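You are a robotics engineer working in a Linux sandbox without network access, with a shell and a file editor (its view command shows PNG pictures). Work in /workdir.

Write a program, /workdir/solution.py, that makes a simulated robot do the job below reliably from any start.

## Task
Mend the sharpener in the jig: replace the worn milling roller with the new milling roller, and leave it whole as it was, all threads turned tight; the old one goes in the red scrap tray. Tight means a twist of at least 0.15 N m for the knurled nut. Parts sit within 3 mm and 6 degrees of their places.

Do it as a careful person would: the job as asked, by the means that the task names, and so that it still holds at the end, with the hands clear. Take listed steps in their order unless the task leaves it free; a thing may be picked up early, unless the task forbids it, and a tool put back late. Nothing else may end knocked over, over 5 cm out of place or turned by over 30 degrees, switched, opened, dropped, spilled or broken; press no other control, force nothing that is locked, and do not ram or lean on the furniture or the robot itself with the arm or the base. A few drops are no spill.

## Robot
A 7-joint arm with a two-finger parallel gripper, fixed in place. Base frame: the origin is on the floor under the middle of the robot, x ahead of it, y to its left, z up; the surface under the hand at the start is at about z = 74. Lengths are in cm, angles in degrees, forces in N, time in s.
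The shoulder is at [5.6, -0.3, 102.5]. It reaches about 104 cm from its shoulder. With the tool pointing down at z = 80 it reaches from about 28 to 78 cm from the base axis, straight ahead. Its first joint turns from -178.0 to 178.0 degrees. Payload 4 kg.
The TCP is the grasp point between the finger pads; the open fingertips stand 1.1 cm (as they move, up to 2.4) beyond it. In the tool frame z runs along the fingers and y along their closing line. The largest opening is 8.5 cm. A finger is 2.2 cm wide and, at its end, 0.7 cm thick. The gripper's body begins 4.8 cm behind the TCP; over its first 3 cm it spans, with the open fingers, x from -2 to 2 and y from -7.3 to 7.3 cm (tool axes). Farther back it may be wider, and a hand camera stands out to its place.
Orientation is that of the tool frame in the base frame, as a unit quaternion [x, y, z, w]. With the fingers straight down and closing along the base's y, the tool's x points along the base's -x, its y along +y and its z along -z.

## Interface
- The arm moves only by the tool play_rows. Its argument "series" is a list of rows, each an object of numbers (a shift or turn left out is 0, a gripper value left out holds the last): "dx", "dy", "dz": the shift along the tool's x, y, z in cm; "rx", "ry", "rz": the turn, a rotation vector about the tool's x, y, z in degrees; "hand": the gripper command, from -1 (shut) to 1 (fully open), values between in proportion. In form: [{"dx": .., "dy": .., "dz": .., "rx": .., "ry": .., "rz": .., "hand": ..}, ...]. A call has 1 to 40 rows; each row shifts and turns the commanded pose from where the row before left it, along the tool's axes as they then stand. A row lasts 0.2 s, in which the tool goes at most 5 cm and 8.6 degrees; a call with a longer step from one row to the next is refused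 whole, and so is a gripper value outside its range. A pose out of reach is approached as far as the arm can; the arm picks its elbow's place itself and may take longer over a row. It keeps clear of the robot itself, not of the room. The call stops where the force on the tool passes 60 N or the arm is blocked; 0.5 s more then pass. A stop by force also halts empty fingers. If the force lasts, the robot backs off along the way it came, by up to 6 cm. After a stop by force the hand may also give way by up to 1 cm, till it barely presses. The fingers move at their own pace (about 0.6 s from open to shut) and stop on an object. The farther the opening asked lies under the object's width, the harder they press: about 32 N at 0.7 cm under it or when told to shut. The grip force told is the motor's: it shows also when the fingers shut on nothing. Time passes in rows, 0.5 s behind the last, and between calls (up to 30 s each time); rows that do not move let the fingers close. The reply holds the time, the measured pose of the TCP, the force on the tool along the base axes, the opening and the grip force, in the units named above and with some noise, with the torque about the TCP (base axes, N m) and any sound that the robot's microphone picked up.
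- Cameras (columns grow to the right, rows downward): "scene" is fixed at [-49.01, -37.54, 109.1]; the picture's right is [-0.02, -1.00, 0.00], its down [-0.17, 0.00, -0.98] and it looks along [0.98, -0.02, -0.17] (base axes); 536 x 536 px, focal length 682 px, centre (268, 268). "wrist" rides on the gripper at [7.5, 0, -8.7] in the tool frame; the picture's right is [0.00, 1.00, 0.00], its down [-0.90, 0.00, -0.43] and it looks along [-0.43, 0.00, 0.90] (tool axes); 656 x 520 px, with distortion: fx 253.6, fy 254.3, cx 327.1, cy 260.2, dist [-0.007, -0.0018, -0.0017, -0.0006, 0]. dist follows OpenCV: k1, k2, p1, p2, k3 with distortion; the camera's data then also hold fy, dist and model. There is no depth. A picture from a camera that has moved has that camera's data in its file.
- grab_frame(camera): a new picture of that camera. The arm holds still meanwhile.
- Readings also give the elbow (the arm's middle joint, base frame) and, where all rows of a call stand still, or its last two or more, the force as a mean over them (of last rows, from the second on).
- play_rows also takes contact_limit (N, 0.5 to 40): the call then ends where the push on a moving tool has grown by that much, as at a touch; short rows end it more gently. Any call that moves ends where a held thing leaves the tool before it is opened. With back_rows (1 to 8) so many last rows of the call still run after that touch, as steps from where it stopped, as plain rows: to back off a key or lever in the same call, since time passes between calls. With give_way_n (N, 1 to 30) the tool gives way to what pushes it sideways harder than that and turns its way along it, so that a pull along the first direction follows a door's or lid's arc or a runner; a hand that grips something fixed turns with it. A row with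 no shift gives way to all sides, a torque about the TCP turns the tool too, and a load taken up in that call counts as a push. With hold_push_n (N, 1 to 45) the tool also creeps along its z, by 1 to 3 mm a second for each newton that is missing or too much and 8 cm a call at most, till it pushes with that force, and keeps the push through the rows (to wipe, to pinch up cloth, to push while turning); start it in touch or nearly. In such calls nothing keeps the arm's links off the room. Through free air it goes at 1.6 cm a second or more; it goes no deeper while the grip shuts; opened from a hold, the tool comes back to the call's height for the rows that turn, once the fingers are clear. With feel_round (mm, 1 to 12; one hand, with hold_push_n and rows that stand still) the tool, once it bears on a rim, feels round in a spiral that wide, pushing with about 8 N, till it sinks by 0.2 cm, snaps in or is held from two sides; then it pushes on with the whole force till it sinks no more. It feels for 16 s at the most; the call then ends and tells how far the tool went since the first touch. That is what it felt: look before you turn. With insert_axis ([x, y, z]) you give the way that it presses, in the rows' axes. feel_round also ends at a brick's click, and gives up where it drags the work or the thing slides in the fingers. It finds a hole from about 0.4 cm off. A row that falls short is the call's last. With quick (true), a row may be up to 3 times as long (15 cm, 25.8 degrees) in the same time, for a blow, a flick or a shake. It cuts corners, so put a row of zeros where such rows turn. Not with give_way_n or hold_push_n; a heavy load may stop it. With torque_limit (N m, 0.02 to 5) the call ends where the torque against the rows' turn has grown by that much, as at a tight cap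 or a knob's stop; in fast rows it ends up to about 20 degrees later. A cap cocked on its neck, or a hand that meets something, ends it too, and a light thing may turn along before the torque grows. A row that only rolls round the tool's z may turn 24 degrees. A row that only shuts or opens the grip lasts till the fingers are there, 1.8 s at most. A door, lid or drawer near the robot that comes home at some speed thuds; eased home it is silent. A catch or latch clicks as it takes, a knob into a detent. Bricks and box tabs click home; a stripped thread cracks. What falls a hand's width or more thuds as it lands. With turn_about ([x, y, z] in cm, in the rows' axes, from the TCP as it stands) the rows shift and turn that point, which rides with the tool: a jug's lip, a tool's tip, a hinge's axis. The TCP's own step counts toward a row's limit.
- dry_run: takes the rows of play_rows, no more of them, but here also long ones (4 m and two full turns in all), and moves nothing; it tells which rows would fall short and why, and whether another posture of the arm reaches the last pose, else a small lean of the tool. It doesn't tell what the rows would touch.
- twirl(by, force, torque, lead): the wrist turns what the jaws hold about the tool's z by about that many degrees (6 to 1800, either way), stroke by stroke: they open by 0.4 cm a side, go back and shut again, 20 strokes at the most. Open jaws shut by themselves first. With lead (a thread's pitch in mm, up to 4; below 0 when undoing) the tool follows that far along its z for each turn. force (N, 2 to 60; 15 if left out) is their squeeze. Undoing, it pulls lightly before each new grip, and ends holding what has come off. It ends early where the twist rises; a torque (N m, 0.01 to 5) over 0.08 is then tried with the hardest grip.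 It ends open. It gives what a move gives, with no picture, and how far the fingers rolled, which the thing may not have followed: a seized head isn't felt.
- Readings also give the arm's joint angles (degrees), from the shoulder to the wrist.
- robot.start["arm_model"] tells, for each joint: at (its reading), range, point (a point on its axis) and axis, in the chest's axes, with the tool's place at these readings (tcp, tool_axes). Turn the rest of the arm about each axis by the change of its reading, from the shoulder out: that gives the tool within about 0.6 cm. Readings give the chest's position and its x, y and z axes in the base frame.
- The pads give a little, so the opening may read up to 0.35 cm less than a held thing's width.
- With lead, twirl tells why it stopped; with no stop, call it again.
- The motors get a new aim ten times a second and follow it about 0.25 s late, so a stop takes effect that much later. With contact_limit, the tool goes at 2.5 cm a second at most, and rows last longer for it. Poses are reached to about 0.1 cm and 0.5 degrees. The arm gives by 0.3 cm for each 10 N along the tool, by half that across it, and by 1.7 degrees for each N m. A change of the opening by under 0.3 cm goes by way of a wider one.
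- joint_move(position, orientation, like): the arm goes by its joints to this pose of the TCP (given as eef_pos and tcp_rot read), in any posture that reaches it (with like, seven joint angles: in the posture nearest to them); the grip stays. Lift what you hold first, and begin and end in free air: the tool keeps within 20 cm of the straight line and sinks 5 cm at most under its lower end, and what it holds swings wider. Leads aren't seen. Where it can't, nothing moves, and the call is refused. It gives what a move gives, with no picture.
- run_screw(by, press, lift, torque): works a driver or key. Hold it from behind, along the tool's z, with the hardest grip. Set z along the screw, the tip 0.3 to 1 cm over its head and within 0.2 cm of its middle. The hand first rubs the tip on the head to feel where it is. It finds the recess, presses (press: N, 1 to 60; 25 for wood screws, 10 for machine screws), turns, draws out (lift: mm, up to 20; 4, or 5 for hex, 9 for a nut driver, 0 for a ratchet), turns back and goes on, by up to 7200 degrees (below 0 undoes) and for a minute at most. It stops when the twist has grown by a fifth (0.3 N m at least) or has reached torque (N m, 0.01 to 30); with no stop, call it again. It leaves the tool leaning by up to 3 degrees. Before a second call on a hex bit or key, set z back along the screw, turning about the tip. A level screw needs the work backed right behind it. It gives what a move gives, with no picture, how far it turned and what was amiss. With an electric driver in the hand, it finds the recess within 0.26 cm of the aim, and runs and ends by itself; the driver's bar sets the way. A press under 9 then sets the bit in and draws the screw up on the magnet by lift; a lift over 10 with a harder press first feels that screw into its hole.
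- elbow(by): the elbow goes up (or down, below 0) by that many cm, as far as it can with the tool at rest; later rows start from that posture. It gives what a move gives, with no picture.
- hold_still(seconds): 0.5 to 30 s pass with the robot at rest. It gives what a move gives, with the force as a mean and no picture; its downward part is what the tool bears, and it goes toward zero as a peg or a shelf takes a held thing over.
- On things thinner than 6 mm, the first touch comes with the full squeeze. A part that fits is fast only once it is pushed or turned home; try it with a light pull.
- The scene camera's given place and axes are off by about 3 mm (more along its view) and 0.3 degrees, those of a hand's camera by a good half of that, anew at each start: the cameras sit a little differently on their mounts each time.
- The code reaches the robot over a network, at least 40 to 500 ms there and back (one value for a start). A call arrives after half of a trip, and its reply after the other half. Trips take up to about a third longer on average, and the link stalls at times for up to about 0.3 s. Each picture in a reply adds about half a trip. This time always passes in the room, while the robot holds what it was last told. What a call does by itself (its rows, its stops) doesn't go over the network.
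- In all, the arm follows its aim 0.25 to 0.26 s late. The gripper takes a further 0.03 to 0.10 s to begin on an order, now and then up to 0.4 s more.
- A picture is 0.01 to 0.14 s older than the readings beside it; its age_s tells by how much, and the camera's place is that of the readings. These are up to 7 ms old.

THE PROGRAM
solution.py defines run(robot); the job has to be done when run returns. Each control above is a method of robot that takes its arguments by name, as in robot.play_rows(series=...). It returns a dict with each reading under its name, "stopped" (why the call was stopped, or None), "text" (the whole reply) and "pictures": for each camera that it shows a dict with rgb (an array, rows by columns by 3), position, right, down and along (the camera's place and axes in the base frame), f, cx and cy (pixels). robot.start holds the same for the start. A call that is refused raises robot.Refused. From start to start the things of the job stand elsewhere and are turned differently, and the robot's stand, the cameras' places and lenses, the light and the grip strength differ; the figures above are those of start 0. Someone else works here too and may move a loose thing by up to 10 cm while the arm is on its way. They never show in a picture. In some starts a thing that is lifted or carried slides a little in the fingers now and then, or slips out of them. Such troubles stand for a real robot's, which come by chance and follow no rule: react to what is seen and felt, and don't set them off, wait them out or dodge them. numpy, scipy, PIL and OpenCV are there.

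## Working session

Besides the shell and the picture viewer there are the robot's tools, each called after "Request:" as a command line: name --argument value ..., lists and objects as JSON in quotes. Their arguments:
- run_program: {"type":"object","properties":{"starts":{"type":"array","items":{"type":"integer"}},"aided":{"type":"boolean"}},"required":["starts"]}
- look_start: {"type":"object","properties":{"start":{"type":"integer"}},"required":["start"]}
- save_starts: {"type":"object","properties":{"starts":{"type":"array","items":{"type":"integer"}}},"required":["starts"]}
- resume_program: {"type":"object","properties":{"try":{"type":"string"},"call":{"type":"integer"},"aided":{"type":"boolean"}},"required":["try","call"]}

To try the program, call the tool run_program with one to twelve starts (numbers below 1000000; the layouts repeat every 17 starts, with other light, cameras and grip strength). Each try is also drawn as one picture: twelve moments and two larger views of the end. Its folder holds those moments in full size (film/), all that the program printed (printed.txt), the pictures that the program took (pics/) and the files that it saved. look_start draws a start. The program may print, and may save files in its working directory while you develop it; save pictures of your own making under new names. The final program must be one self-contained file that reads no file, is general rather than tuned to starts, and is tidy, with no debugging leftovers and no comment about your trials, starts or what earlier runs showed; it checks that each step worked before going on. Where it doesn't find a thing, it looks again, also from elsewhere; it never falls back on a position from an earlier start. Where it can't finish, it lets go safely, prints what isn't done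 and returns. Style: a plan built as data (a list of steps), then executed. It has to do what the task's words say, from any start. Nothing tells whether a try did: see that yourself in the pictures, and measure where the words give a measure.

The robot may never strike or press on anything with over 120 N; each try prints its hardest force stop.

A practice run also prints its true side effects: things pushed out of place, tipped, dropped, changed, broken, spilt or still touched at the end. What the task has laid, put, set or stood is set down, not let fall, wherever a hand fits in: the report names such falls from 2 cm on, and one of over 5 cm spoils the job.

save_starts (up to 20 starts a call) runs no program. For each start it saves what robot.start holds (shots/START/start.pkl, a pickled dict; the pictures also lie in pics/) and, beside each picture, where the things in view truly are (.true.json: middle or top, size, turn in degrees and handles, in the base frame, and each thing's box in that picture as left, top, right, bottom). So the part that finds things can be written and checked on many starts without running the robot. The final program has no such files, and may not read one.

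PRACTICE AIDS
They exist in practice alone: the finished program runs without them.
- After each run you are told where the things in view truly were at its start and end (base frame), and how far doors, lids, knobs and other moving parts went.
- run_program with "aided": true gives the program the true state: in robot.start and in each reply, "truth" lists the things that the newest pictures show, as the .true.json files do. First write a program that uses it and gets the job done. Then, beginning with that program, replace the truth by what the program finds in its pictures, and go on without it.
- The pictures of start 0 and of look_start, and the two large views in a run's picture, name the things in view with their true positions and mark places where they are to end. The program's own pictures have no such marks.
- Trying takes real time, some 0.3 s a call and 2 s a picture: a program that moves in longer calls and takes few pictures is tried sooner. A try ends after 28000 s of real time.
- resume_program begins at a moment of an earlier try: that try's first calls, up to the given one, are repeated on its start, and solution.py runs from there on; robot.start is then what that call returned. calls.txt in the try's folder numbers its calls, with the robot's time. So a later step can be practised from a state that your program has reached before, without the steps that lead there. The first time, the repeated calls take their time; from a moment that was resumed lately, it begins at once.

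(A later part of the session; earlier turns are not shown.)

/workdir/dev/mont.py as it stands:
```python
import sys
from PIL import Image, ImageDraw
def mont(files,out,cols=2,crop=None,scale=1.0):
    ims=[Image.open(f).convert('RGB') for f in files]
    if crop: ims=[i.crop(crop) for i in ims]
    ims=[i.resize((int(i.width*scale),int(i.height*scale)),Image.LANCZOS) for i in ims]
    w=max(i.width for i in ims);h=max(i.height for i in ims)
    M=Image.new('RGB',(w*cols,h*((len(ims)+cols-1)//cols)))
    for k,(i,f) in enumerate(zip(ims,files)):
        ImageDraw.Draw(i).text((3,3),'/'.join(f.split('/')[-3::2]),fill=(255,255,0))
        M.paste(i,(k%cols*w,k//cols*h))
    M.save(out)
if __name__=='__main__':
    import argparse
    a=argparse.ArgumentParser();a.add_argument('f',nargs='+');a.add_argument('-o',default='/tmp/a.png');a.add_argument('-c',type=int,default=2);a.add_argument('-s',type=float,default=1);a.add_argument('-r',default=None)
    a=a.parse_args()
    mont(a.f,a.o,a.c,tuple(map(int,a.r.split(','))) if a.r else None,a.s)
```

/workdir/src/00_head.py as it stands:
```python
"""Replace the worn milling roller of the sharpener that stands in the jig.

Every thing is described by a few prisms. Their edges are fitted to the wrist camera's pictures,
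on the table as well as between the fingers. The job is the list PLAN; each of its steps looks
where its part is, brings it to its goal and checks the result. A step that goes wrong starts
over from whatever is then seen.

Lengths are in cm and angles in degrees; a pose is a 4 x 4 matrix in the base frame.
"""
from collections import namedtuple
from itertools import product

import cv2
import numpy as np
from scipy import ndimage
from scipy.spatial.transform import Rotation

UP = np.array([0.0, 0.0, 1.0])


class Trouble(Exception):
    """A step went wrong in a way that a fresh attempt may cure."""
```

```bash
cd /workdir && cat src/20_things.py src/30_vision.py
```

```text
# ---------------------------------------------------------------------------------------------
# The things of the job, and the hand
# ---------------------------------------------------------------------------------------------

STUD_X, STUD_TOP = 4.0, 14.2
PIN_Y, PIN_TOP = 1.1, 10.8
STUD_HOLES = [(-STUD_X, 0.0), (STUD_X, 0.0)]

JIG = Shape(Prism(7.8, 5.2, 0, 0, 0.8), Prism(6.0, 3.9, 0.3, 0.8, 2.8), step=0.4)
BODY = Shape(Prism(4.8, 2.7, 0.8, 0.9, 6.0, role="bulk"), cylinder(2.0, 6.0, 6.7),
             *[Prism(0.8, 2.7, 0.8, 2.8, 10.9, x) for x, _ in STUD_HOLES],
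             *[cylinder(0.28, 10.9, STUD_TOP, x) for x, _ in STUD_HOLES],
             *[Prism(3.2, 0.1, 0, 10.7, 10.9, 0, y, "bulk") for y in (-2.5, 2.5)])
RING = Shape(Prism(4.9, 2.9, 0.8, 0, 0.8), cylinder(1.9, 0, 0.8, role="hole"),
             *[cylinder(0.33, 0, 0.8, x, role="hole") for x, _ in STUD_HOLES])
TOP = Shape(Prism(4.9, 2.9, 0.8, 0, 1.4), cylinder(1.38, 1.4, 2.6), cylinder(0.78, 0, 2.6, role="hole"),
            *[cylinder(0.33, 0, 1.4, x, role="hole") for x, _ in STUD_HOLES])
NUT = Shape(cylinder(0.68, 0, 1.25), cylinder(1.28, 1.25, 2.4), cylinder(0.32, 0, 2.4, role="hole"), step=0.2)
ROLLER = Shape(cylinder(0.7, 0, 5.2), cylinder(0.55, 5.2, 5.8), step=0.2)
HOLDER = Shape(Prism(3.0, 3.0, 0, 0, 1.4), cylinder(0.17, 1.4, 3.2, role="bulk"))
TRAY = Shape(Prism(6.5, 5.0, 0.9, 2.7, 2.8, role="hole"), Prism(6.0, 4.5, 1.0, 0, 0.4, role="bulk"),
             *[Prism(0.2, 4.3, 0, 0, 2.7, x, 0, "bulk") for x in (-6.1, 6.1)],
             *[Prism(5.8, 0.2, 0, 0, 2.7, 0, y, "bulk") for y in (-4.6, 4.6)], step=0.4)

RING_HOME, TOP_HOME, ROLLER_HOME = shift(z=10.9), shift(z=11.7), shift(0, PIN_Y, 6.7)
NUT_HOMES = [shift(x, y, 13.1) for x, y in STUD_HOLES]
ON_HOLDER = shift(z=1.4)
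PITCH, THREAD_LENGTH = 0.1, 0.6
SHARPENER = Shape(*[prism._replace(x=prism.x + at[0, 3], z0=prism.z0 + at[2, 3], z1=prism.z1 + at[2, 3])
                    for shape, at in [(JIG, np.eye(4)), (TOP, TOP_HOME), *[(NUT, at) for at in NUT_HOMES]]
                    for prism in shape.prisms], Prism(4.8, 2.7, 0.8, 0.9, 11.7, role="bulk"), step=0.4)

# Where the fingers take a part: its width there, the height of the grip on a standing and on a
# lying part, how far the tips reach past it, and the shifts along the part that are worth trying.
Grip = namedtuple("Grip", "width height waist bite shifts")

# period: the turn after which it looks the same (0 if round); rests: the tilts at which it comes
# to rest; warmth, lightness: the ranges of its colour; proof: the support that its edges must find.
Kind = namedtuple("Kind", "shape period rests warmth lightness proof grip", defaults=(None,))

GREY, ANY = (-0.3, 0.25), (0.0, 2.0)
SHARPENER_KIND = Kind(SHARPENER, 180, (0,), (-1, 1), ANY, 0.5)
TRAY_KIND = Kind(TRAY, 180, (0,), (0.35, 1), ANY, 0.5)
HOLDER_KIND = Kind(HOLDER, 90, (0,), (0.2, 0.7), ANY, 0.5)
NUT_KIND = Kind(NUT, 0, (0, 65, 90, 180), GREY, (0, 0.65), 0.45, Grip(2.55, 1.85, 1.8, 0.5, (0,)))
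TOP_KIND = Kind(TOP, 180, (0, 180), GREY, (0.4, 2), 0.5, Grip(5.8, 0.7, 0.7, 0.52, (0, -1.5, 1.5, -3, 3)))
RING_KIND = Kind(RING, 180, (0,), GREY, (0.25, 2), 0.5, Grip(5.8, 0.4, 0.4, 0.28, (0, -1.5, 1.5, -3, 3)))
WORN_KIND = Kind(ROLLER, 0, (0, 90, 180), (0.3, 1), ANY, 0.4, Grip(1.38, 5.0, 3.4, 0.6, (0,)))
NEW_KIND = WORN_KIND._replace(warmth=(-0.4, 0.3))


class Thing:
    """A thing of the job: where it was last seen, and where it belongs on the sharpener's body."""

    def __init__(self, name, kind, home=None):
        self.name, self.kind, self.shape, self.home = name, kind, kind.shape, home
        self.pose = None
        self.mounted = False

    @property
    def middle(self):
        return apply(self.pose, self.shape.middle)


def orientations(kind, tilts):
    """Orientations that cover all the ways in which a thing can lie at these tilts."""
    fine = np.degrees(0.8 / kind.shape.radius)
    spins = np.arange(0, kind.period, fine) if kind.period else [0]
    for tilt in tilts:
        count = max(1, round(360 * np.sin(np.radians(tilt)) / max(fine, 25 if kind.period else 0)))
        for bearing, spin in product(np.arange(count) * 360 / count, spins):
            yield turn(z=bearing) @ turn(y=tilt) @ turn(z=spin - bearing)


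def resting(shape, orientation, point):
    """The pose in which a shape's middle is over a point and its lowest spot is level with it."""
    middle = apply(orientation, shape.middle)
    return placed(orientation, point - [middle[0], middle[1], apply(orientation, shape.skin)[:, 2].min()])


FULL_OPENING = 8.5
WRIST = Shape(cylinder(4.3, -31, -7.3), Prism(1.5, 2.0, 0, -10.8, -6.6, -3.9),
              Prism(1.9, 1.7, 0, -10.5, -6.8, 7.5), Prism(2.4, 5.0, 0, -14.6, -11.5, 5.5), step=1.0)


def fingertip(opening):
    """How far the fingertips stand beyond the TCP; they swing forward as they close."""
    return np.sqrt(5.71 ** 2 - (opening / 2 - 0.54) ** 2) - 3.24


def fingers(opening):
    """Pads, links and palm in the tool frame."""
    tip, half = fingertip(opening), opening / 2
    return Shape(Prism(2.0, 5.5 + 0.22 * opening, 0, -8.0, -4.8),
                 *[Prism(1.1, 0.37, 0, tip - 3.8, tip, 0, side * (half + 0.37)) for side in (-1, 1)],
                 *[Prism(1.5, 0.7, 0, tip - 5.0, tip - 3.0, 0, side * (half + 1.2)) for side in (-1, 1)],
                 *[Prism(2.0, 2.1, 0, -4.8, tip - 4.0, 0, side * (0.7 * half + 2.3)) for side in (-1, 1)], step=0.5)


# ---------------------------------------------------------------------------------------------
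# Seeing
# ---------------------------------------------------------------------------------------------

FAINTEST_EDGE = 0.015
DIRECTIONS = 8
MOUNT_SPREAD = (0.2, 0.2, 0.3, 0.25, 0.25, 0.25)

# Placed shapes that move as one, the frame that they move in, and how far they may be off in it.
Group = namedtuple("Group", "members frame spread")


def camera_pose(picture):
    left, _, right = np.linalg.svd(np.array([picture["right"], picture["down"], picture["along"]]).T)
    pose = shift(*picture["position"])
    pose[:3, :3] = left @ right
    return pose


def sample(image, pixels):
    pixels = pixels.astype(np.float32)
    return cv2.remap(image, pixels[..., 0], pixels[..., 1], cv2.INTER_LINEAR, borderMode=cv2.BORDER_REPLICATE)


def edge_strength(dx, dy, nx, ny):
    """How much more the colour changes across a line with this normal than along it."""
    return np.sqrt(np.mean((dx * nx + dy * ny) ** 2, -1)) - np.sqrt(np.mean((dx * ny - dy * nx) ** 2, -1))


class View:
    """A picture of the wrist camera, with the places of camera and fingers."""

    def __init__(self, picture, mount, correction, opening):
        self.picture = picture
        self.tool = camera_pose(picture) @ inverse(mount)
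        self.camera = camera_pose(picture) @ correction
        self.fingers = fingers(opening)
        self.colour = cv2.GaussianBlur(picture["rgb"].astype(np.float32), (0, 0), 0.7)
        level = cv2.GaussianBlur(self.colour.mean(2), (0, 0), 3)[..., None] + 30
        self.dx = cv2.Sobel(self.colour, -1, 1, 0, scale=1 / 8) / level
        self.dy = cv2.Sobel(self.colour, -1, 0, 1, scale=1 / 8) / level
        self.size = np.array(self.colour.shape[1::-1])

    def project(self, points):
        local = apply(inverse(self.camera), points)
        depth = np.maximum(local[..., 2], 0.5)
        x, y = np.clip(local[..., 0] / depth, -3, 3), np.clip(local[..., 1] / depth, -3, 3)
        lens, square = self.picture, x * x + y * y
        k1, k2, p1, p2, _ = lens.get("dist", np.zeros(5))
        gain = 1 + square * (k1 + k2 * square) + 2 * p1 * y + 2 * p2 * x
        return np.stack([lens["f"] * (x * gain + p2 * square) + lens["cx"],
                         lens.get("fy", lens["f"]) * (y * gain + p1 * square) + lens["cy"]], -1)

    def scale_at(self, point):
        """Pixels for each cm."""
        return self.picture["f"] / np.linalg.norm(point - self.camera[:3, 3])

    def shows(self, points, others):
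        """Which points lie in the picture, hidden neither by the fingers nor by the others."""
        pixels = self.project(points)
        shown = np.all((pixels > 4) & (pixels < self.size - 5), axis=1)
        for shape, pose in [(self.fingers, self.tool), *others]:
            back = inverse(pose)
            shown[shown] = ~shape.hides(apply(back, points[shown]), apply(back, self.camera[:3, 3]))
        return shown

    def edges(self, shape, pose, others=None):
        """Points on a placed shape's edges and their normals in the picture; with others, those that show."""
        points, tangents = shape.edges(apply(inverse(pose), self.camera[:3, 3]))
        points, tangents = apply(pose, points), tangents @ pose[:3, :3].T
        along = self.project(points + 0.05 * tangents) - self.project(points)
        shown = np.linalg.norm(along, axis=1) > 0.04
        if others is not None:
            shown &= self.shows(points, others)
        return points[shown], unit(along[shown, ::-1] * [1, -1])

    def match(self, points, normals, reach):
        """How many pixels along its normal the picture's edge lies from each point; nan for none."""
        if not len(points):
            return np.zeros(0)
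        steps = np.arange(-reach - 0.5, reach + 0.6, 0.5)
        pixels = self.project(points)[:, None] + steps[:, None] * normals[:, None]
        nx, ny = normals.T[:, :, None, None]
        dx, dy = sample(self.dx, pixels), sample(self.dy, pixels)
        slope = np.sqrt(np.mean((dx * nx + dy * ny) ** 2, -1))
        before, here, after = slope[:, :-2], slope[:, 1:-1], slope[:, 2:]
        strength = edge_strength(dx, dy, nx, ny)[:, 1:-1]
        peaks = (here >= before) & (here > after) & (strength > FAINTEST_EDGE)
        merit = peaks * np.sqrt(np.abs(strength)) / (1 + (steps[1:-1] / reach) ** 2)
        best = np.arange(len(points)), merit.argmax(1)
        bend = np.minimum(before[best] - 2 * here[best] + after[best], -1e-9)
        offsets = steps[1:-1][best[1]] + 0.25 * (before[best] - after[best]) / bend
        return np.where(peaks[best], offsets, np.nan)

    def edge_maps(self, others, slack):
        """For each direction, how near each pixel is to an edge that the others don't account for."""
        unknown = np.ones(self.size[::-1], np.uint8)
        for prism, (points, _) in zip(self.fingers.prisms, self.fingers.outlines):
            corners = np.vstack([np.c_[points, np.full(len(points), z)] for z in (prism.z0, prism.z1)])
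            cv2.fillConvexPoly(unknown, cv2.convexHull(self.project(apply(self.tool, corners)).astype(np.int32)), 0)
        for index, other in enumerate(others):
            points, normals = self.edges(*other, without(others, index))
            for pixel, along in zip(self.project(points), 2.5 * normals[:, ::-1] * [1, -1]):
                cv2.line(unknown, np.rint(pixel - along).astype(int), np.rint(pixel + along).astype(int), 0, 2)
        unknown[[0, -1]] = unknown[:, [0, -1]] = 0
        disc = cv2.getStructuringElement(cv2.MORPH_ELLIPSE, (2 * slack + 1,) * 2)
        maps = []
        for angle in np.arange(DIRECTIONS) * np.pi / DIRECTIONS:
            strength = edge_strength(self.dx, self.dy, np.float32(np.cos(angle)), np.float32(np.sin(angle)))
            strength = np.clip(strength / FAINTEST_EDGE - 0.6, 0, None)
            maps.append(cv2.dilate(unknown * strength / (1 + strength), disc))
        return maps - 0.7 * np.mean(maps, 0)

    def blank(self, points, others):
        """Whether all the points show, with no edge at any of them."""
        pixels = self.project(points)[None]
        slope = np.hypot(sample(self.dx, pixels), sample(self.dy, pixels))
        return slope.max() < 3 * FAINTEST_EDGE and self.shows(points, others).all()

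    def levers(self, frame, points, normals):
        """Pixels that the points move along their normals for each of a frame's six small motions."""
        here = self.project(points)
        pull = np.stack([np.sum((self.project(points + 0.01 * axis) - here) * normals, 1) / 0.01
                         for axis in frame[:3, :3].T], 1)
        return np.c_[pull, np.radians(np.cross(apply(inverse(frame), points), pull))]


def without(items, index):
    return items[:index] + items[index + 1:]


def fit(views, groups, others, reaches=(6, 4, 2.5, 1.5), mount_spread=(1e-4,) * 6):
    """Move groups, and the camera on its mount, till the edges lie on those of the pictures.

    Returns each group's motion and the camera's; the views keep the latter.
    """
    spread = np.concatenate([group.spread for group in groups] + [mount_spread])
    state = np.zeros(len(spread))
    cameras = [view.camera for view in views]
    motions = [np.eye(4)] * len(groups)
    owners = [k for k, group in enumerate(groups) for _ in group.members]
    for reach in reaches:
        members = [(shape, motion @ pose) for group, motion in zip(groups, motions) for shape, pose in group.members]
        levers, offsets = [], []
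        for view, (index, k) in product(views, enumerate(owners)):
            points, normals = view.edges(*members[index], without(members, index) + others)
            found = view.match(points, normals, reach)
            points, normals = points[np.isfinite(found)], normals[np.isfinite(found)]
            lever = np.zeros((len(points), len(state)))
            lever[:, 6 * k:6 * k + 6] = view.levers(groups[k].frame @ shift(*state[6 * k:6 * k + 3]), points, normals)
            lever[:, -6:] = -view.levers(view.camera, points, normals)
            levers.append(lever)
            offsets.append(found[np.isfinite(found)])
        levers, offsets = np.vstack(levers), np.concatenate(offsets)
        step = np.zeros(len(state))
        for width in np.geomspace(reach, max(reach / 4, 0.4), 8):
            weighted = levers.T / (1 + ((offsets - levers @ step) / width) ** 2)
            step = np.linalg.solve(weighted @ levers + np.diag(spread ** -2.0), weighted @ offsets - state / spread ** 2)
        state += step
        motions = [group.frame @ nudge(state[6 * k:]) @ inverse(group.frame) for k, group in enumerate(groups)]
        for view, camera in zip(views, cameras):
            view.camera = camera @ nudge(state[-6:])
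    return motions, nudge(state[-6:])


def support(views, shape, pose, others):
    """The share of a placed shape's visible edges that the pictures bear out."""
    found = np.concatenate([view.match(*view.edges(shape, pose, others), 1.5) for view in views])
    found = np.nan_to_num(found, nan=9.0)
    return np.sum(1 / (1 + found ** 4)) / max(len(found), 20 * len(views))


def tone(views, shape, pose, others):
    """The colour at a placed shape: its warmth (red over blue), and its lightness beside the table's."""
    colours = []
    for view in views:
        points = apply(pose, shape.middle + 0.85 * (shape.skin - shape.middle))
        points = points[view.shows(points, others)]
        if len(points):
            colours.append(sample(view.colour, view.project(points)[None])[0] / np.percentile(view.colour, 80))
    if not colours:
        return np.nan, np.nan
    red, green, blue = np.vstack(colours).T
    return np.median((red - blue) / (red + blue + 0.05)), np.median(green)


def scan(views, shape, turns, centres, shifts, others, count):
    """The likeliest poses of a shape that rests, in one of some orientations, near one of some points."""
    maps = [view.edge_maps(others, max(1, round(0.25 * view.scale_at(np.mean(centres, 0))))) for view in views]
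    rated = []
    for orientation, centre in product(turns, centres):
        pose, scores = resting(shape, orientation, centre), 0
        for view, edge_map in zip(views, maps):
            points, normals = view.edges(shape, pose)
            some = slice(None, None, 1 + len(points) // 80)
            columns, rows = np.clip(np.rint(view.project(points[some] + shifts[:, None])), 0, view.size - 1).astype(int).T
            directions = np.rint(np.arctan2(normals[some, 1], normals[some, 0]) / np.pi * DIRECTIONS).astype(int)
            scores = scores + edge_map[directions[:, None] % DIRECTIONS, rows, columns].mean(0)
        rated.append((scores.max(), shift(*shifts[scores.argmax()]) @ pose))
    return [pose for _, pose in sorted(rated, key=lambda pair: -pair[0])[:count]]


def red_spot(picture, height):
    """Where the largest red patch of a picture lies at a height, or None."""
    red, green, blue = cv2.GaussianBlur(picture["rgb"], (0, 0), 1).astype(float).transpose(2, 0, 1)
    labels, count = ndimage.label(red > 2.4 * np.maximum(green, blue) + 15)
    if count == 0:
        return None
    row, column = np.argwhere(labels == 1 + np.bincount(labels.ravel())[1:].argmax()).mean(0)
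    camera = camera_pose(picture)
    ray = camera[:3, :3] @ [column - picture["cx"], row - picture["cy"], picture["f"]]
    return camera[:3, 3] + ray * (height - camera[2, 3]) / ray[2] if ray[2] < 0 else None
```

```bash
cd /workdir && cat dev/core.py dev/t2.py dev/lib0.py && cat solution.py | head -150
```

```text
import glob,pickle,sys,time
exec(compile(''.join(open(f).read() for f in sorted(glob.glob('/workdir/src/[0-9]*.py'))),'core','exec'))
np.set_printoptions(suppress=True,precision=2,linewidth=200)
def tool_of(p,R):
    T=np.eye(4); T[:3,:3]=R; T[:3,3]=p; return T
def start_mount(n):
    s=pickle.load(open(f'/workdir/shots/{n}/start.pkl','rb'))
    return inverse(tool_of(s['eef_pos'],Rotation.from_quat(s['tcp_rot']).as_matrix()))@camera_pose(s['pictures']['wrist'])
def draw(view,items,others=(),centre=None,half=110,s=3,text='',hand=False):
    c=np.array([328,290]) if centre is None else view.project(np.array(centre)[None])[0].astype(int)
    c=np.clip(c,half,view.size-half); l,t=c-half
    im=cv2.resize(view.picture['rgb'][t:t+2*half,l:l+2*half,::-1],None,fx=s,fy=s,interpolation=cv2.INTER_CUBIC)
    im=(255*(im/255.)**0.7).astype(np.uint8)
    def dot(u,col):
        u=(u-[l,t]+0.5)*s-0.5; cv2.circle(im,(int(u[0]*16),int(u[1]*16)),14,col,-1,cv2.LINE_AA,4)
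    items=list(items)
    for i,(sh,P) in enumerate(items):
        p,n=view.edges(sh,P,without(items,i)+list(others)); o=view.match(p,n,1.5)
        for u,k in zip(view.project(p),o): dot(u,(0,255,0) if abs(k)<1 else (0,0,255))
    if hand:
        p,_=view.fingers.edges(apply(inverse(view.tool),view.camera[:3,3]))
        for u in view.project(apply(view.tool,p)): dot(u,(255,255,0))
    cv2.putText(im,text,(4,14),0,0.5,(0,255,255),1,cv2.LINE_AA)
    return im
def sheet(ims,cols,out='/tmp/a.png'):
    ims=list(ims)+[np.zeros_like(ims[0])]*(-len(ims)%cols)
    cv2.imwrite(out,np.vstack([np.hstack(ims[i:i+cols]) for i in range(0,len(ims),cols)]))
exec(open('/workdir/dev/core.py').read())
for i in range(17):
    s=pickle.load(open(f'/workdir/shots/{i}/start.pkl','rb'))
    import json
    T={}
    for f in glob.glob(f'/workdir/shots/{i}/**/*.true.json',recursive=True):
        j=json.load(open(f)); j=j if isinstance(j,list) else j.get('things',j)
        for t in j: T[t['name']]=t
    c=np.array(T['sharpener top']['centre'])+apply(turn(z=-135),[20,6,0])
    print(i,(red_spot(s['pictures']['scene'],75.5)-c)[:2],end=' ')
print()
ims=[]
for n in range(12):
    S=pickle.load(open(f'/workdir/runs/006_start{n}/shots.pkl','rb')); M=start_mount(n)
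    v=View(S[0]['pic'],M,np.eye(4),S[0]['width']); T={t['name']:t for t in S[0]['truth']}
    c=np.r_[T['scrap tray']['centre'][:2],74]
    others=[]; out=[]
    for kind,name in ((SHARPENER_KIND,'sharpener top'),(TRAY_KIND,'scrap tray'),(HOLDER_KIND,'roller holder')):
        t0=time.time()
        ps=scan([v],kind.shape,list(orientations(kind,kind.rests)),c+grid(around(24,12),around(24,12),[0]),grid(around(6,.5),around(6,.5),[0]),others,5)
        t1=time.time(); R=[]
        for p in ps:
            (m,),_=fit([v],[Group([(kind.shape,p)],p,(.5,.5,.3,.3,.3,5))],others); p=m@p
            R.append((support([v],kind.shape,p,others),p))
        s,p=max(R,key=lambda r:r[0]); others.append((kind.shape,p))
        print(n,name,'%.1f %.1f s'%(t1-t0,time.time()-t1),np.array([r[0] for r in R]),p[:3,3]-np.r_[T[name]['centre'][:2],74],round(wrap(yaw_of(p)-T[name]['yaw'],kind.period),1),np.array(tone([v],kind.shape,p,others[:-1])))
import numpy as np, cv2, time, pickle
from scipy.spatial.transform import Rotation as Rot
np.set_printoptions(suppress=True,precision=3,linewidth=200)
def down(yaw, tilt=0.0):
    """tool x points along base heading yaw; tilt about tool y"""
    c,s=np.cos(np.radians(yaw)),np.sin(np.radians(yaw))
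    R=np.array([[c,s,0],[s,-c,0],[0,0,-1.]])
    return R@Rot.from_rotvec([0,np.radians(tilt),0]).as_matrix()
class Arm:
    def __init__(s,robot):
        s.r=robot; s.last=robot.start; s.n=0; s.shots=[]; s.sync()
    def sync(s): s.cp,s.cR=s.p,s.R
    @property
    def p(s): return np.array(s.last['eef_pos'],float)
    @property
    def R(s): return Rot.from_quat(s.last['tcp_rot']).as_matrix()
    @property
    def yaw(s): return np.degrees(np.arctan2(s.R[1,0],s.R[0,0]))%360
    def call(s,name,show=True,**k):
        o=getattr(s.r,name)(**k); s.n+=1
        if 'eef_pos' in o: s.last=o
        if show:
            kk={a:b for a,b in k.items() if a!='series'}
            print(s.n,name,kk,'|',' '.join(l for l in o['text'].split('\n') if not l.startswith(('chest','elbow','joints allow','tcp_rot'))), 'yaw %.1f'%s.yaw, 'STOP:%s'%o['stopped'] if o['stopped'] else '')
        if name!='play_rows' and name!='hold_still' or o['stopped'] or 'hold_push_n' in k or 'give_way_n' in k: s.sync()
        return o
    def rows(s,p,R=None,step=4.0,turn=8.0,hand=None):
        p0,R0=s.cp,s.cR
        R=R0 if R is None else R
        rv=Rot.from_matrix(R0.T@R).as_rotvec()
        d=np.array(p,float)-p0
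        n=int(max(1,np.ceil(np.linalg.norm(d)/step),np.ceil(np.degrees(np.linalg.norm(rv))/turn)))
        out=[]
        for i in range(n):
            Ri=R0@Rot.from_rotvec(rv*i/n).as_matrix()
            t=Ri.T@d/n; w=np.degrees(rv)/n
            row=dict(dx=t[0],dy=t[1],dz=t[2],rx=w[0],ry=w[1],rz=w[2])
            row={k:float(v) for k,v in row.items()}
            if hand is not None: row['hand']=float(hand)
            out.append(row)
        s.cp,s.cR=np.array(p,float),R
        return out
    def move(s,p,R=None,step=4.0,turn=8.0,w=None,still=0,**k):
        rows=s.rows(p,R,step,turn,None if w is None else np.clip(w/4.25-1,-1,1))+[{'dx':0.0}]*still
        R=s.cR
        for i in range(0,len(rows),40):
            o=s.call('play_rows',series=rows[i:i+40],**k)
        print('    err',np.round(s.p-p,3), np.round(np.degrees(Rot.from_matrix(R.T@s.R).as_rotvec()),2))
        return o
    def go(s,p,R=None,tol=0.03,**k):
        R=s.cR if R is None else R
        p=np.array(p,float)
        s.move(p,R,**k)
        for i in range(3):
            e=p-s.p; er=Rot.from_matrix(s.R.T@R).as_rotvec()
            if np.linalg.norm(e)<tol and np.degrees(np.linalg.norm(er))<0.3: break
            s.cp,s.cR=s.p,s.R
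            s.move(p,R,still=1)
    def up(s,dz,**k): return s.move(s.cp+[0,0,dz],**k)
    def grip(s,w):
        return s.call('play_rows',series=[dict(hand=float(np.clip(w/4.25-1,-1,1)))])
    def look(s,tag='',cam='wrist'):
        o=s.r.grab_frame(camera=cam); s.n+=1
        pic=o['pictures'][cam]
        s.shots.append(dict(tag=tag,cam=cam,pic=pic,p=s.p,R=s.R,truth=o.get('truth'),text=o['text'],width=s.last['width']))
        cv2.imwrite(f'v{s.n:03d}_{tag}.png',pic['rgb'][...,::-1])
        print(s.n,'look',tag,cam)
        return o
    def save(s): pickle.dump(s.shots,open('shots.pkl','wb'))
def truth(o,name): return [t for t in o['truth'] if t['name']==name]
def show(o,name):
    for t in truth(o,name): print('      T',name,t.get('centre'),t['yaw'],t.get('tilt'),t.get('foot_top_z'))
U=np.array([-1,-1,0])/2**.5; F=np.array([-1,1,0])/2**.5
def H(w): return float(np.clip(w/4.25-1,-1,1))
def roll(a,deg,pre=[],post=[],**k):
    n=int(np.ceil(abs(deg)/24))
    a.cR=a.cR@Rot.from_rotvec([0,0,-np.radians(deg)]).as_matrix()
    for r in pre+post: a.cp=a.cp+[0,0,-r.get('dz',0)]
    return a.call('play_rows',series=pre+[dict(rz=-deg/n)]*n+post,**k)
def tip(w): return 1.1+np.sqrt(5.71**2-(w/2-.54)**2)-4.34
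def Z(z): return np.array([0,0,z])
def turn_to(a,yaw):
    cy=np.degrees(np.arctan2(a.cR[1,0],a.cR[0,0]))
    cy=(cy-120)%360+120
    if abs(yaw-cy)>0.01: roll(a,yaw-cy)
def setdown(a,p,ztcp,wopen):
    a.move(p+Z(ztcp+1.0))
    a.move(p+Z(ztcp-0.5),step=0.1,contact_limit=3)
    a.grip(wopen)
    a.up(4)
import numpy as np, cv2, time, pickle
from scipy.spatial.transform import Rotation as Rot
np.set_printoptions(suppress=True,precision=3,linewidth=200)
def down(yaw, tilt=0.0):
    """tool x points along base heading yaw; tilt about tool y"""
    c,s=np.cos(np.radians(yaw)),np.sin(np.radians(yaw))
    R=np.array([[c,s,0],[s,-c,0],[0,0,-1.]])
    return R@Rot.from_rotvec([0,np.radians(tilt),0]).as_matrix()
class Arm:
    def __init__(s,robot):
        s.r=robot; s.last=robot.start; s.n=0; s.shots=[]; s.sync()
    def sync(s): s.cp,s.cR=s.p,s.R
    @property
    def p(s): return np.array(s.last['eef_pos'],float)
    @property
    def R(s): return Rot.from_quat(s.last['tcp_rot']).as_matrix()
    @property
    def yaw(s): return np.degrees(np.arctan2(s.R[1,0],s.R[0,0]))%360
    def call(s,name,show=True,**k):
        o=getattr(s.r,name)(**k); s.n+=1
        if 'eef_pos' in o: s.last=o
        if show:
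            kk={a:b for a,b in k.items() if a!='series'}
            print(s.n,name,kk,'|',' '.join(l for l in o['text'].split('\n') if not l.startswith(('chest','elbow','joints allow','tcp_rot'))), 'yaw %.1f'%s.yaw, 'STOP:%s'%o['stopped'] if o['stopped'] else '')
        if name!='play_rows' and name!='hold_still' or o['stopped'] or 'hold_push_n' in k or 'give_way_n' in k: s.sync()
        return o
    def rows(s,p,R=None,step=4.0,turn=8.0,hand=None):
        p0,R0=s.cp,s.cR
        R=R0 if R is None else R
        rv=Rot.from_matrix(R0.T@R).as_rotvec()
        d=np.array(p,float)-p0
        n=int(max(1,np.ceil(np.linalg.norm(d)/step),np.ceil(np.degrees(np.linalg.norm(rv))/turn)))
        out=[]
        for i in range(n):
            Ri=R0@Rot.from_rotvec(rv*i/n).as_matrix()
            t=Ri.T@d/n; w=np.degrees(rv)/n
            row=dict(dx=t[0],dy=t[1],dz=t[2],rx=w[0],ry=w[1],rz=w[2])
            row={k:float(v) for k,v in row.items()}
            if hand is not None: row['hand']=float(hand)
            out.append(row)
        s.cp,s.cR=np.array(p,float),R
        return out
    def move(s,p,R=None,step=4.0,turn=8.0,w=None,still=0,**k):
        rows=s.rows(p,R,step,turn,None if w is None else np.clip(w/4.25-1,-1,1))+[{'dx':0.0}]*still
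        R=s.cR
        for i in range(0,len(rows),40):
            o=s.call('play_rows',series=rows[i:i+40],**k)
        print('    err',np.round(s.p-p,3), np.round(np.degrees(Rot.from_matrix(R.T@s.R).as_rotvec()),2))
        return o
    def go(s,p,R=None,tol=0.03,**k):
        R=s.cR if R is None else R
        p=np.array(p,float)
        s.move(p,R,**k)
        for i in range(3):
            e=p-s.p; er=Rot.from_matrix(s.R.T@R).as_rotvec()
            if np.linalg.norm(e)<tol and np.degrees(np.linalg.norm(er))<0.3: break
            s.cp,s.cR=s.p,s.R
            s.move(p,R,still=1)
    def up(s,dz,**k): return s.move(s.cp+[0,0,dz],**k)
    def grip(s,w):
        return s.call('play_rows',series=[dict(hand=float(np.clip(w/4.25-1,-1,1)))])
    def look(s,tag='',cam='wrist'):
        o=s.r.grab_frame(camera=cam); s.n+=1
        pic=o['pictures'][cam]
        s.shots.append(dict(tag=tag,cam=cam,pic=pic,p=s.p,R=s.R,truth=o.get('truth'),text=o['text'],width=s.last['width']))
        cv2.imwrite(f'v{s.n:03d}_{tag}.png',pic['rgb'][...,::-1])
        print(s.n,'look',tag,cam)
        return o
    def save(s): pickle.dump(s.shots,open('shots.pkl','wb'))
def truth(o,name): return [t for t in o['truth'] if t['name']==name]
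def show(o,name):
    for t in truth(o,name): print('      T',name,t.get('centre'),t['yaw'],t.get('tilt'),t.get('foot_top_z'))
U=np.array([-1,-1,0])/2**.5; F=np.array([-1,1,0])/2**.5
def H(w): return float(np.clip(w/4.25-1,-1,1))
def roll(a,deg,pre=[],post=[],**k):
    n=int(np.ceil(abs(deg)/24))
    a.cR=a.cR@Rot.from_rotvec([0,0,-np.radians(deg)]).as_matrix()
    for r in pre+post: a.cp=a.cp+[0,0,-r.get('dz',0)]
    return a.call('play_rows',series=pre+[dict(rz=-deg/n)]*n+post,**k)
def tip(w): return 1.1+np.sqrt(5.71**2-(w/2-.54)**2)-4.34
def Z(z): return np.array([0,0,z])
def turn_to(a,yaw):
    cy=np.degrees(np.arctan2(a.cR[1,0],a.cR[0,0]))
    cy=(cy-120)%360+120
    if abs(yaw-cy)>0.01: roll(a,yaw-cy)
def setdown(a,p,ztcp,wopen):
    a.move(p+Z(ztcp+1.0))
    a.move(p+Z(ztcp-0.5),step=0.1,contact_limit=3)
    a.grip(wopen)
    a.up(4)
import sys
def run(robot):
    sys.stdout=open('log.txt','w',buffering=1)
    robot.start.update(robot.hold_still(seconds=0.5))
    a=Arm(robot)
    c=np.array([39.586,-38.17,0]); n=c
    o=a.look('x')
    name='ring gear' if truth(o,'ring gear')[0]['centre'][2]>87 else 'sharpener top'
    show(o,name); show(o,'sharpener body'); print(a.p)
    foot=truth(o,name)[0]['foot_top_z'][0]; h=a.p[2]-foot
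    home=84.9 if name=='ring gear' else 85.7
    for off in (0.35*F,-0.25*U,0.15*F,0*U):
        print('OFF',off)
        a.move(n+off+Z(89.2+h))
        for k in range(4):
            o=a.move(n+off+Z(home-0.2+h),step=0.15,contact_limit=4); a.cp[:2]=(n+off)[:2]
            o=a.move(a.cp-Z(0.15),still=3); show(o,name); 
            if o['mean force'][2]>3: break
        show(o,'sharpener body'); show(o,'worn milling roller')
        if off.any(): a.move(n+off+Z(89.2+h),step=0.5)
    a.grip(7.5); a.up(5); o=a.look('end'); show(o,name)
    a.save()
```

View /workdir/start0/pics/000_scene.png

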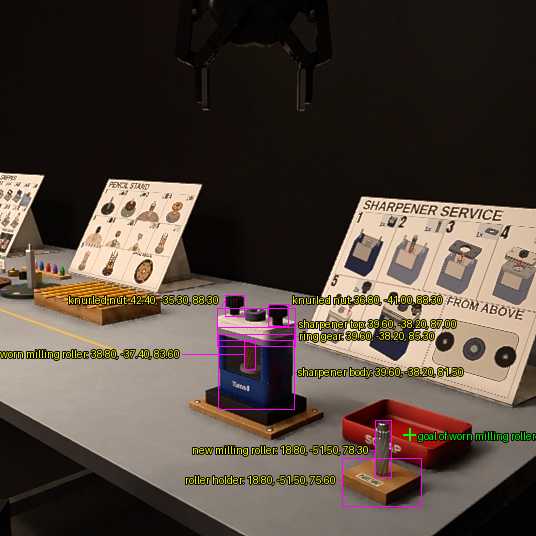

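```bash
cd /workdir && ls runs runs/006_start0 runs/005_start0 | head -150; cat dev/t1.py dev/dims.py; python -c "
import pickle
s=pickle.load(open('shots/0/start.pkl','rb'))
print(s.keys()); print(s['arm_model']); print(s['text'])
"; cat shots/0/pics/*scene*.true.json | head -c 3000
```

```text
runs:
002_start0
003_start0
004_start0
005_start0
006_start0
006_start1
006_start10
006_start11
006_start2
006_start3
006_start4
006_start5
006_start6
006_start7
006_start8
006_start9
007_start0
008_start0
009_start0
010_start0
011_start0
012_start0
013_start0

runs/005_start0:
calls.txt
film
film.png
pics
printed.txt
shots.pkl
solution.py
v002_v180.png
v005_empty1.4.png
v009_empty2.5.png
v013_empty5.8.png
v017_empty7.5.png
v022_nut.png
v059_off.png
v065_parked.png
v068_nut.png
v105_off.png
v111_parked.png
v114_before.png
v117_held.png
v119_lifted.png
v120_sc.png
v126_parked.png
v129_before.png
v132_held.png
v134_lifted.png
v135_sc.png
v141_parked.png
v144_open225.png
v146_open135.png
v149_heldr.png
v151_liftedr.png
v152_sc.png
v154_inside.png

runs/006_start0:
calls.txt
film
film.png
pics
printed.txt
shots.pkl
solution.py
v002_survey.png
v004_cal.png
v006_cal.png
v008_cal.png
v010_cal.png
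v014_new.png
v016_new.png
v019_held.png
v025_held.png
v032_held.png
v039_held.png
v046_held.png
exec(open('/workdir/dev/core.py').read())
S=pickle.load(open('/workdir/runs/005_start0/shots.pkl','rb'))
M=start_mount(0); C=nudge([0.041,0.026,-0.398,-0.053,0.064,0.022]); print(M)
V={}
for s in S:
    if s['cam']=='wrist': V.setdefault(s['tag'],[]).append((View(s['pic'],M,C,s['width']),s))
B=shift(39.586,-38.17,74)@turn(z=-135)
ims=[draw(V[k][0][0],[],hand=True,half=200,s=1.5,centre=None) for k in('empty1.4','empty7.5')]
ims=[cv2.resize(i,(600,600)) for i in ims]
for k in('open225','open135'):
    ims.append(draw(V[k][0][0],[(JIG,B),(BODY,B),(ROLLER,B@shift(0,-1.1,6.7))],centre=apply(B,[0,0,7]),half=100))
v=V['lifted'][1][0]; ims.append(draw(v,[(RING,v.tool@shift(0,0,fingertip(5.8)+.1)@turn(x=180))],half=100))
ims.append(draw(V['v180'][0][0],[(TRAY,B@shift(20,6,0))],centre=apply(B,[20,6,0]),half=100))
sheet(ims,3)
import pickle,sys,glob
exec(open('/workdir/src/00_head.py').read()+open('/workdir/src/10_geometry.py').read())
from scipy.optimize import least_squares
np.set_printoptions(suppress=True,precision=3,linewidth=200)
def campose(p):
    T=np.eye(4); M=np.array([p['right'],p['down'],p['along']]).T; u,_,v=np.linalg.svd(M); T[:3,:3]=u@v; T[:3,3]=p['position']; return T
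def proj(p,T,X,fs=1):
    q=apply(inverse(T),X); x,y=q[:,0]/q[:,2],q[:,1]/q[:,2]; r2=x*x+y*y
    k1,k2,p1,p2,k3=p.get('dist',np.zeros(5)); g=1+k1*r2+k2*r2**2
    return np.c_[fs*p['f']*(x*g+2*p1*x*y+p2*(r2+2*x*x))+p['cx'],fs*p.get('fy',p['f'])*(y*g+p1*(r2+2*y*y)+2*p2*x*y)+p['cy']]
def draw(p,T,items,out,crop=(178,150,478,420),s=4):
    im=cv2.resize(p['rgb'][crop[1]:crop[3],crop[0]:crop[2],::-1],None,fx=s,fy=s,interpolation=cv2.INTER_CUBIC)
    im=(255*(im/255.)**0.7).astype(np.uint8)
    for sh,P in items:
        pts,_,_=sh.edges(apply(inverse(P),T[:3,3])); W=apply(P,pts)
        for o,Q in items:
            if o is not sh or Q is not P: W=W[~o.hides(apply(inverse(Q),W),apply(inverse(Q),T[:3,3]))]
        for u in (proj(p,T,W)-crop[:2]+0.5)*s-0.5: cv2.circle(im,(int(u[0]*16),int(u[1]*16)),20,(0,255,0),-1,cv2.LINE_AA,4)
    if out: cv2.imwrite(out,im)
    return im
def measure(p,T,sh,P,others,rng):
    eye=T[:3,3]
    pts,tan,ins=sh.edges(apply(inverse(P),eye)); W=apply(P,pts); keep=np.ones(len(W),bool)
    for o,Q in others: keep&=~o.hides(apply(inverse(Q),W),apply(inverse(Q),eye))
    pts,tan,ins,W=pts[keep],tan[keep],ins[keep],W[keep]
    if not len(W): return [],[],[],[],[]
    uv=proj(p,T,W); t=unit(proj(p,T,apply(P,pts+0.05*tan))-uv); n=np.c_[t[:,1],-t[:,0]]
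    n*=np.sign(np.sum(n*(uv-proj(p,T,apply(P,ins))),1))[:,None]
    off=np.arange(-rng-1,rng+1.01,0.25); g=(uv[:,None]+off[None,:,None]*n[:,None]).astype(np.float32)
    im=cv2.GaussianBlur(p['rgb'].astype(np.float32),(0,0),0.6)
    pr=cv2.remap(im,g[...,0],g[...,1],cv2.INTER_CUBIC)
    d=np.linalg.norm(pr[:,4:]-pr[:,:-4],axis=2); off=off[2:-2]
    k=np.clip(d.argmax(1),1,len(off)-2); i=np.arange(len(k)); a,b,c=d[i,k-1],d[i,k],d[i,k+1]
    ok=(b>=a)&(b>=c)&(b>6)
    o=off[k]+0.25*np.clip((a-c)/(2*(a-2*b+c)-1e-6),-1,1)
    return pts[ok],n[ok],(uv+o[:,None]*n)[ok],tan[ok],ins[ok]
def bundle(views,groups,dims,free,poses,sig,cal=np.zeros(6),calsig=(.2,.2,.2,.25,.25,.25),fsig=1e-6,ranges=(4,2.5,1.5,1.5)):
    """groups(dims)->list of (poseIndex, prism, viewfilter)"""
    x=np.r_[cal,0,np.zeros(6*len(poses)),[dims[k] for k in free]]; x0=x.copy()
    sg=np.r_[calsig,fsig,np.ravel(sig),[0.3]*len(free)]
    def unpack(x):
        d=dict(dims); d.update(zip(free,x[7+6*len(poses):]))
        return nudge(x[:6]),1+x[6],[P@nudge(x[7+6*i:13+6*i]) for i,P in enumerate(poses)],groups(d),d
    for rng in ranges:
        C,fs,Ps,G,d=unpack(x); shapes=[Shape(g[1],step=0.2) if g[1].role!='hole' else Shape(g[1],cylinder(.2,-50,-49.9,role='bulk'),step=0.15) for g in G]
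        obs=[]
        for vi,p in enumerate(views):
            T=campose(p)@C
            act=[k for k,g in enumerate(G) if len(g)<3 or vi in g[2]]
            for k in act:
                if G[k][1].role=='bulk': continue
                pts,n,m,_,_=measure(p,T,shapes[k],Ps[G[k][0]],[(shapes[j],Ps[G[j][0]]) for j in act if j!=k and G[j][1].role!='hole']+p.get('occ',[]),rng)
                pr=G[k][1]
                if len(pts): obs.append((p,campose(p),k,(pts-[pr.x,pr.y,pr.z0])/[pr.a,pr.b,pr.z1-pr.z0],n,m))
        def res(y):
            x=x0+y*sg; C,fs,Ps,G,d=unpack(x); out=[]
            for p,T,k,rel,n,m in obs:
                pr=G[k][1]; pts=rel*[pr.a,pr.b,pr.z1-pr.z0]+[pr.x,pr.y,pr.z0]
                out.append(np.sum((proj(p,T@C,apply(Ps[G[k][0]],pts),fs)-m)*n,1))
            r=np.concatenate(out)/0.4
            return np.r_[np.sign(r)*np.sqrt(np.log1p(r*r)),y]
        y=(x-x0)/sg
        for it in range(3):
            r=res(y); J=np.array([(res(y+1e-3*e)-r)/1e-3 for e in np.eye(len(y))]).T
            y=y-np.linalg.lstsq(J,r,rcond=None)[0]
        x=x0+y*sg
    C,fs,Ps,G,d=unpack(x)
    r=res(y)[:-len(y)]; r=np.sqrt(np.expm1(r*r))*0.4
    return x[:6],fs,Ps,d,np.median(r)
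dict_keys(['stopped', 'text', 'time_s', 'eef_pos', 'tcp_rot', 'force', 'torque', 'width', 'grasp_force', 'joint angles', 'elbow', 'chest position', 'chest axes', 'pictures', 'arm_model'])
{'at': [-49.64, 12.07, 28.47, 76.21, -5.74, 93.09, -102.75], 'range': [[-175.0, 175.0], [-126.0, 126.0], [-175.0, 175.0], [2.0, 145.0], [-175.0, 175.0], [-117.0, 117.0], [-175.0, 175.0]], 'point': [[6.0, 0.0, -12.84], [5.59, -0.35, 0.0], [7.95, -4.11, 20.57], [11.42, -7.33, 41.08], [16.63, -27.49, 42.15], [18.98, -37.81, 42.73], [19.0, -37.81, 25.99]], 'axis': [[0.0, 0.0, 1.0], [0.762, 0.6475, 0.0], [-0.1354, 0.1594, -0.9779], [0.9717, 0.214, -0.0997], [-0.2201, 0.974, -0.0545], [0.9754, 0.2204, 0.0001], [-0.0002, 0.0006, 1.0]], 'slides': [False, False, False, False, False, False, False], 'tcp': [19.0, -37.82, 11.78], 'tool_axes': [[-1.0, 0.0003, -0.0002], [0.0003, 1.0, -0.0006], [0.0002, -0.0006, -1.0]]}
time_s: 0.0
eef_pos: [19.01, -37.82, 114.27]
tcp_rot: [0.0, 1.0, 0.0, 0.0]
force: [-0.6, -0.8, -0.4]
torque: [0.04, -0.01, 0.0]
width: 8.53
grasp_force: 0.1
joint angles: [-49.6, 12.1, 28.5, 76.2, -5.7, 93.1, -102.8]
elbow: [11.4, -7.47, 143.74]
chest position: [0.01, -0.01, 102.47]
chest axes: [[1.0, 0.0002, 0.0], [-0.0002, 1.0, 0.0], [0.0, 0.0, 1.0]]
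{"time_s": 0.0, "things": [{"name": "new milling roller", "centre": [18.8, -51.5, 78.3], "size": [1.4, 1.4, 5.8], "yaw": -140.0, "tilt": 0, "foot_top_z": [75.4, 81.2], "box": [375, 420, 391, 477]}, {"name": "ring gear", "centre": [39.6, -38.2, 85.3], "size": [9.8, 5.8, 0.8], "yaw": -135.0, "tilt": 0, "foot_top_z": [84.9, 85.7], "box": [217, 327, 295, 346]}, {"name": "sharpener top", "centre": [39.6, -38.2, 87.0], "size": [9.8, 5.8, 2.6], "yaw": -135.0, "tilt": 0, "foot_top_z": [85.7, 88.3], "box": [217, 308, 295, 340]}, {"name": "knurled nut", "centre": [42.4, -35.3, 88.3], "size": [2.6, 2.5, 2.4], "yaw": -135.0, "tilt": 0, "foot_top_z": [87.1, 89.5], "box": [225, 295, 244, 316]}, {"name": "knurled nut", "centre": [36.8, -41.0, 88.3], "size": [2.6, 2.5, 2.4], "yaw": -135.0, "tilt": 0, "foot_top_z": [87.1, 89.5], "box": [268, 304, 288, 326]}, {"name": "worn milling roller", "centre": [38.8, -37.4, 83.6], "size": [1.4, 1.4, 5.8], "yaw": -135.0, "tilt": 0, "foot_top_z": [80.7, 86.5], "box": [244, 341, 255, 369]}, {"name": "red scrap tray", "top": [29.7, -56.6, 74.4], "size": [12.4, 9.4], "yaw": -135.0}, {"name": "sharpener body", "centre": [39.6, -38.2, 81.5], "size": [9.6, 5.4, 13.3], "yaw": -135.0, "tilt": 0, "foot_top_z": [74.9, 88.2], "box": [218, 334, 294, 409]}, {"name": "roller holder", "centre": [18.8, -51.5, 75.6], "size": [6.0, 6.0, 3.2], "yaw": -140.0, "tilt": 0, "foot_top_z": [74.0, 77.2], "box": [342, 458, 421, 506]}]}
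```

```bash
cd /workdir && python dev/mont.py runs/006_start0/v002_survey.png runs/006_start3/v002_survey.png runs/005_start0/v144_open225.png runs/005_start0/v151_liftedr.png -c 2 -s 1 -o /tmp/a.png; cat runs/005_start0/solution.py | tail -75
```

```text
def truth(o,name): return [t for t in o['truth'] if t['name']==name]
def show(o,name):
    for t in truth(o,name): print('      T',name,t.get('centre'),t['yaw'],t.get('tilt'),t.get('foot_top_z'))
U=np.array([-1,-1,0])/2**.5; F=np.array([-1,1,0])/2**.5
def H(w): return float(np.clip(w/4.25-1,-1,1))
def roll(a,deg,pre=[],post=[],**k):
    n=int(np.ceil(abs(deg)/24))
    a.cR=a.cR@Rot.from_rotvec([0,0,-np.radians(deg)]).as_matrix()
    for r in pre+post: a.cp=a.cp+[0,0,-r.get('dz',0)]
    return a.call('play_rows',series=pre+[dict(rz=-deg/n)]*n+post,**k)
def tip(w): return 1.1+np.sqrt(5.71**2-(w/2-.54)**2)-4.34
def Z(z): return np.array([0,0,z])
def turn_to(a,yaw):
    cy=np.degrees(np.arctan2(a.cR[1,0],a.cR[0,0]))
    cy=(cy-120)%360+120
    if abs(yaw-cy)>0.01: roll(a,yaw-cy)
def setdown(a,p,ztcp,wopen):
    a.move(p+Z(ztcp+1.0))
    a.move(p+Z(ztcp-0.5),step=0.1,contact_limit=3)
    a.grip(wopen)
    a.up(4)
def run(robot):
    a=Arm(robot)
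    c=np.array(truth(robot.start,'sharpener top')[0]['centre']); c[2]=0
    a.move(c+[0,0,100],down(180)); a.look('v180')
    a.move(c-16*U+Z(96),down(225))
    for w in (1.4,2.5,5.8,7.5):
        a.move(c-16*U+Z(78),w=w)
        a.look(f'empty{w}')
        a.move(c-16*U+Z(75),step=0.1,contact_limit=2)
        a.call('hold_still',seconds=0.5)
    a.move(c-16*U+Z(96))
    for sgn,park in ((1,c-13*U+12*F),(-1,c-20*U+12*F)):
        n=c+4*U*sgn
        a.move(n+[0,0,94],down(150),w=3.5)
        a.look('nut')
        a.move(n+[0,0,90.7],step=1,contact_limit=5)
        for i in range(16):
            a.grip(1.5)
            o=roll(a,288,pre=[dict(dz=-0.08)])
            z=a.p[2]; cp=a.cp.copy()
            if i>5:
                o=a.move(a.cp+[0,0,0.4],step=0.1,contact_limit=4)
                if not o['stopped']: break
                a.move(cp)
            a.grip(3.5)
            roll(a,-288)
        a.up(3)
        turn_to(a,225)
        o=a.look('off'); show(o,'knurled nut')
        a.move(park+Z(95))
        setdown(a,park,77.6,4)
        o=a.look('parked'); show(o,'knurled nut')
        a.move(park+Z(95))
    for name,zt,park in (('sharpener top',85.85,c-16*U+3*F),('ring gear',85.0,c-16*U-7*F)):
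        a.move(c+Z(93),down(225),w=7.5); a.look('before')
        a.move(c+Z(zt+tip(5.8)),step=1,contact_limit=5)
        a.grip(4.8)
        a.look('held')
        a.up(4.5,step=0.5,contact_limit=10)
        o=a.look('lifted'); show(o,name)
        a.look('sc','scene')
        a.move(park+Z(93))
        setdown(a,park,74.15+tip(5.8),7.5)
        o=a.look('parked'); show(o,name)
        a.move(park+Z(93))
    a.move(c+Z(90),down(225)); a.look('open225')
    a.move(c+1.1*F+Z(90),down(135),w=3); a.look('open135')
    a.move(c+1.1*F+Z(85.1+tip(1.4)),step=1,contact_limit=5)
    a.grip(0.4); a.look('heldr')
    a.up(7,step=0.5,contact_limit=10)
    o=a.look('liftedr'); show(o,'worn milling roller')
    a.look('sc','scene')
    a.move(c-6*F+Z(95)); a.look('inside')
    a.save()
```

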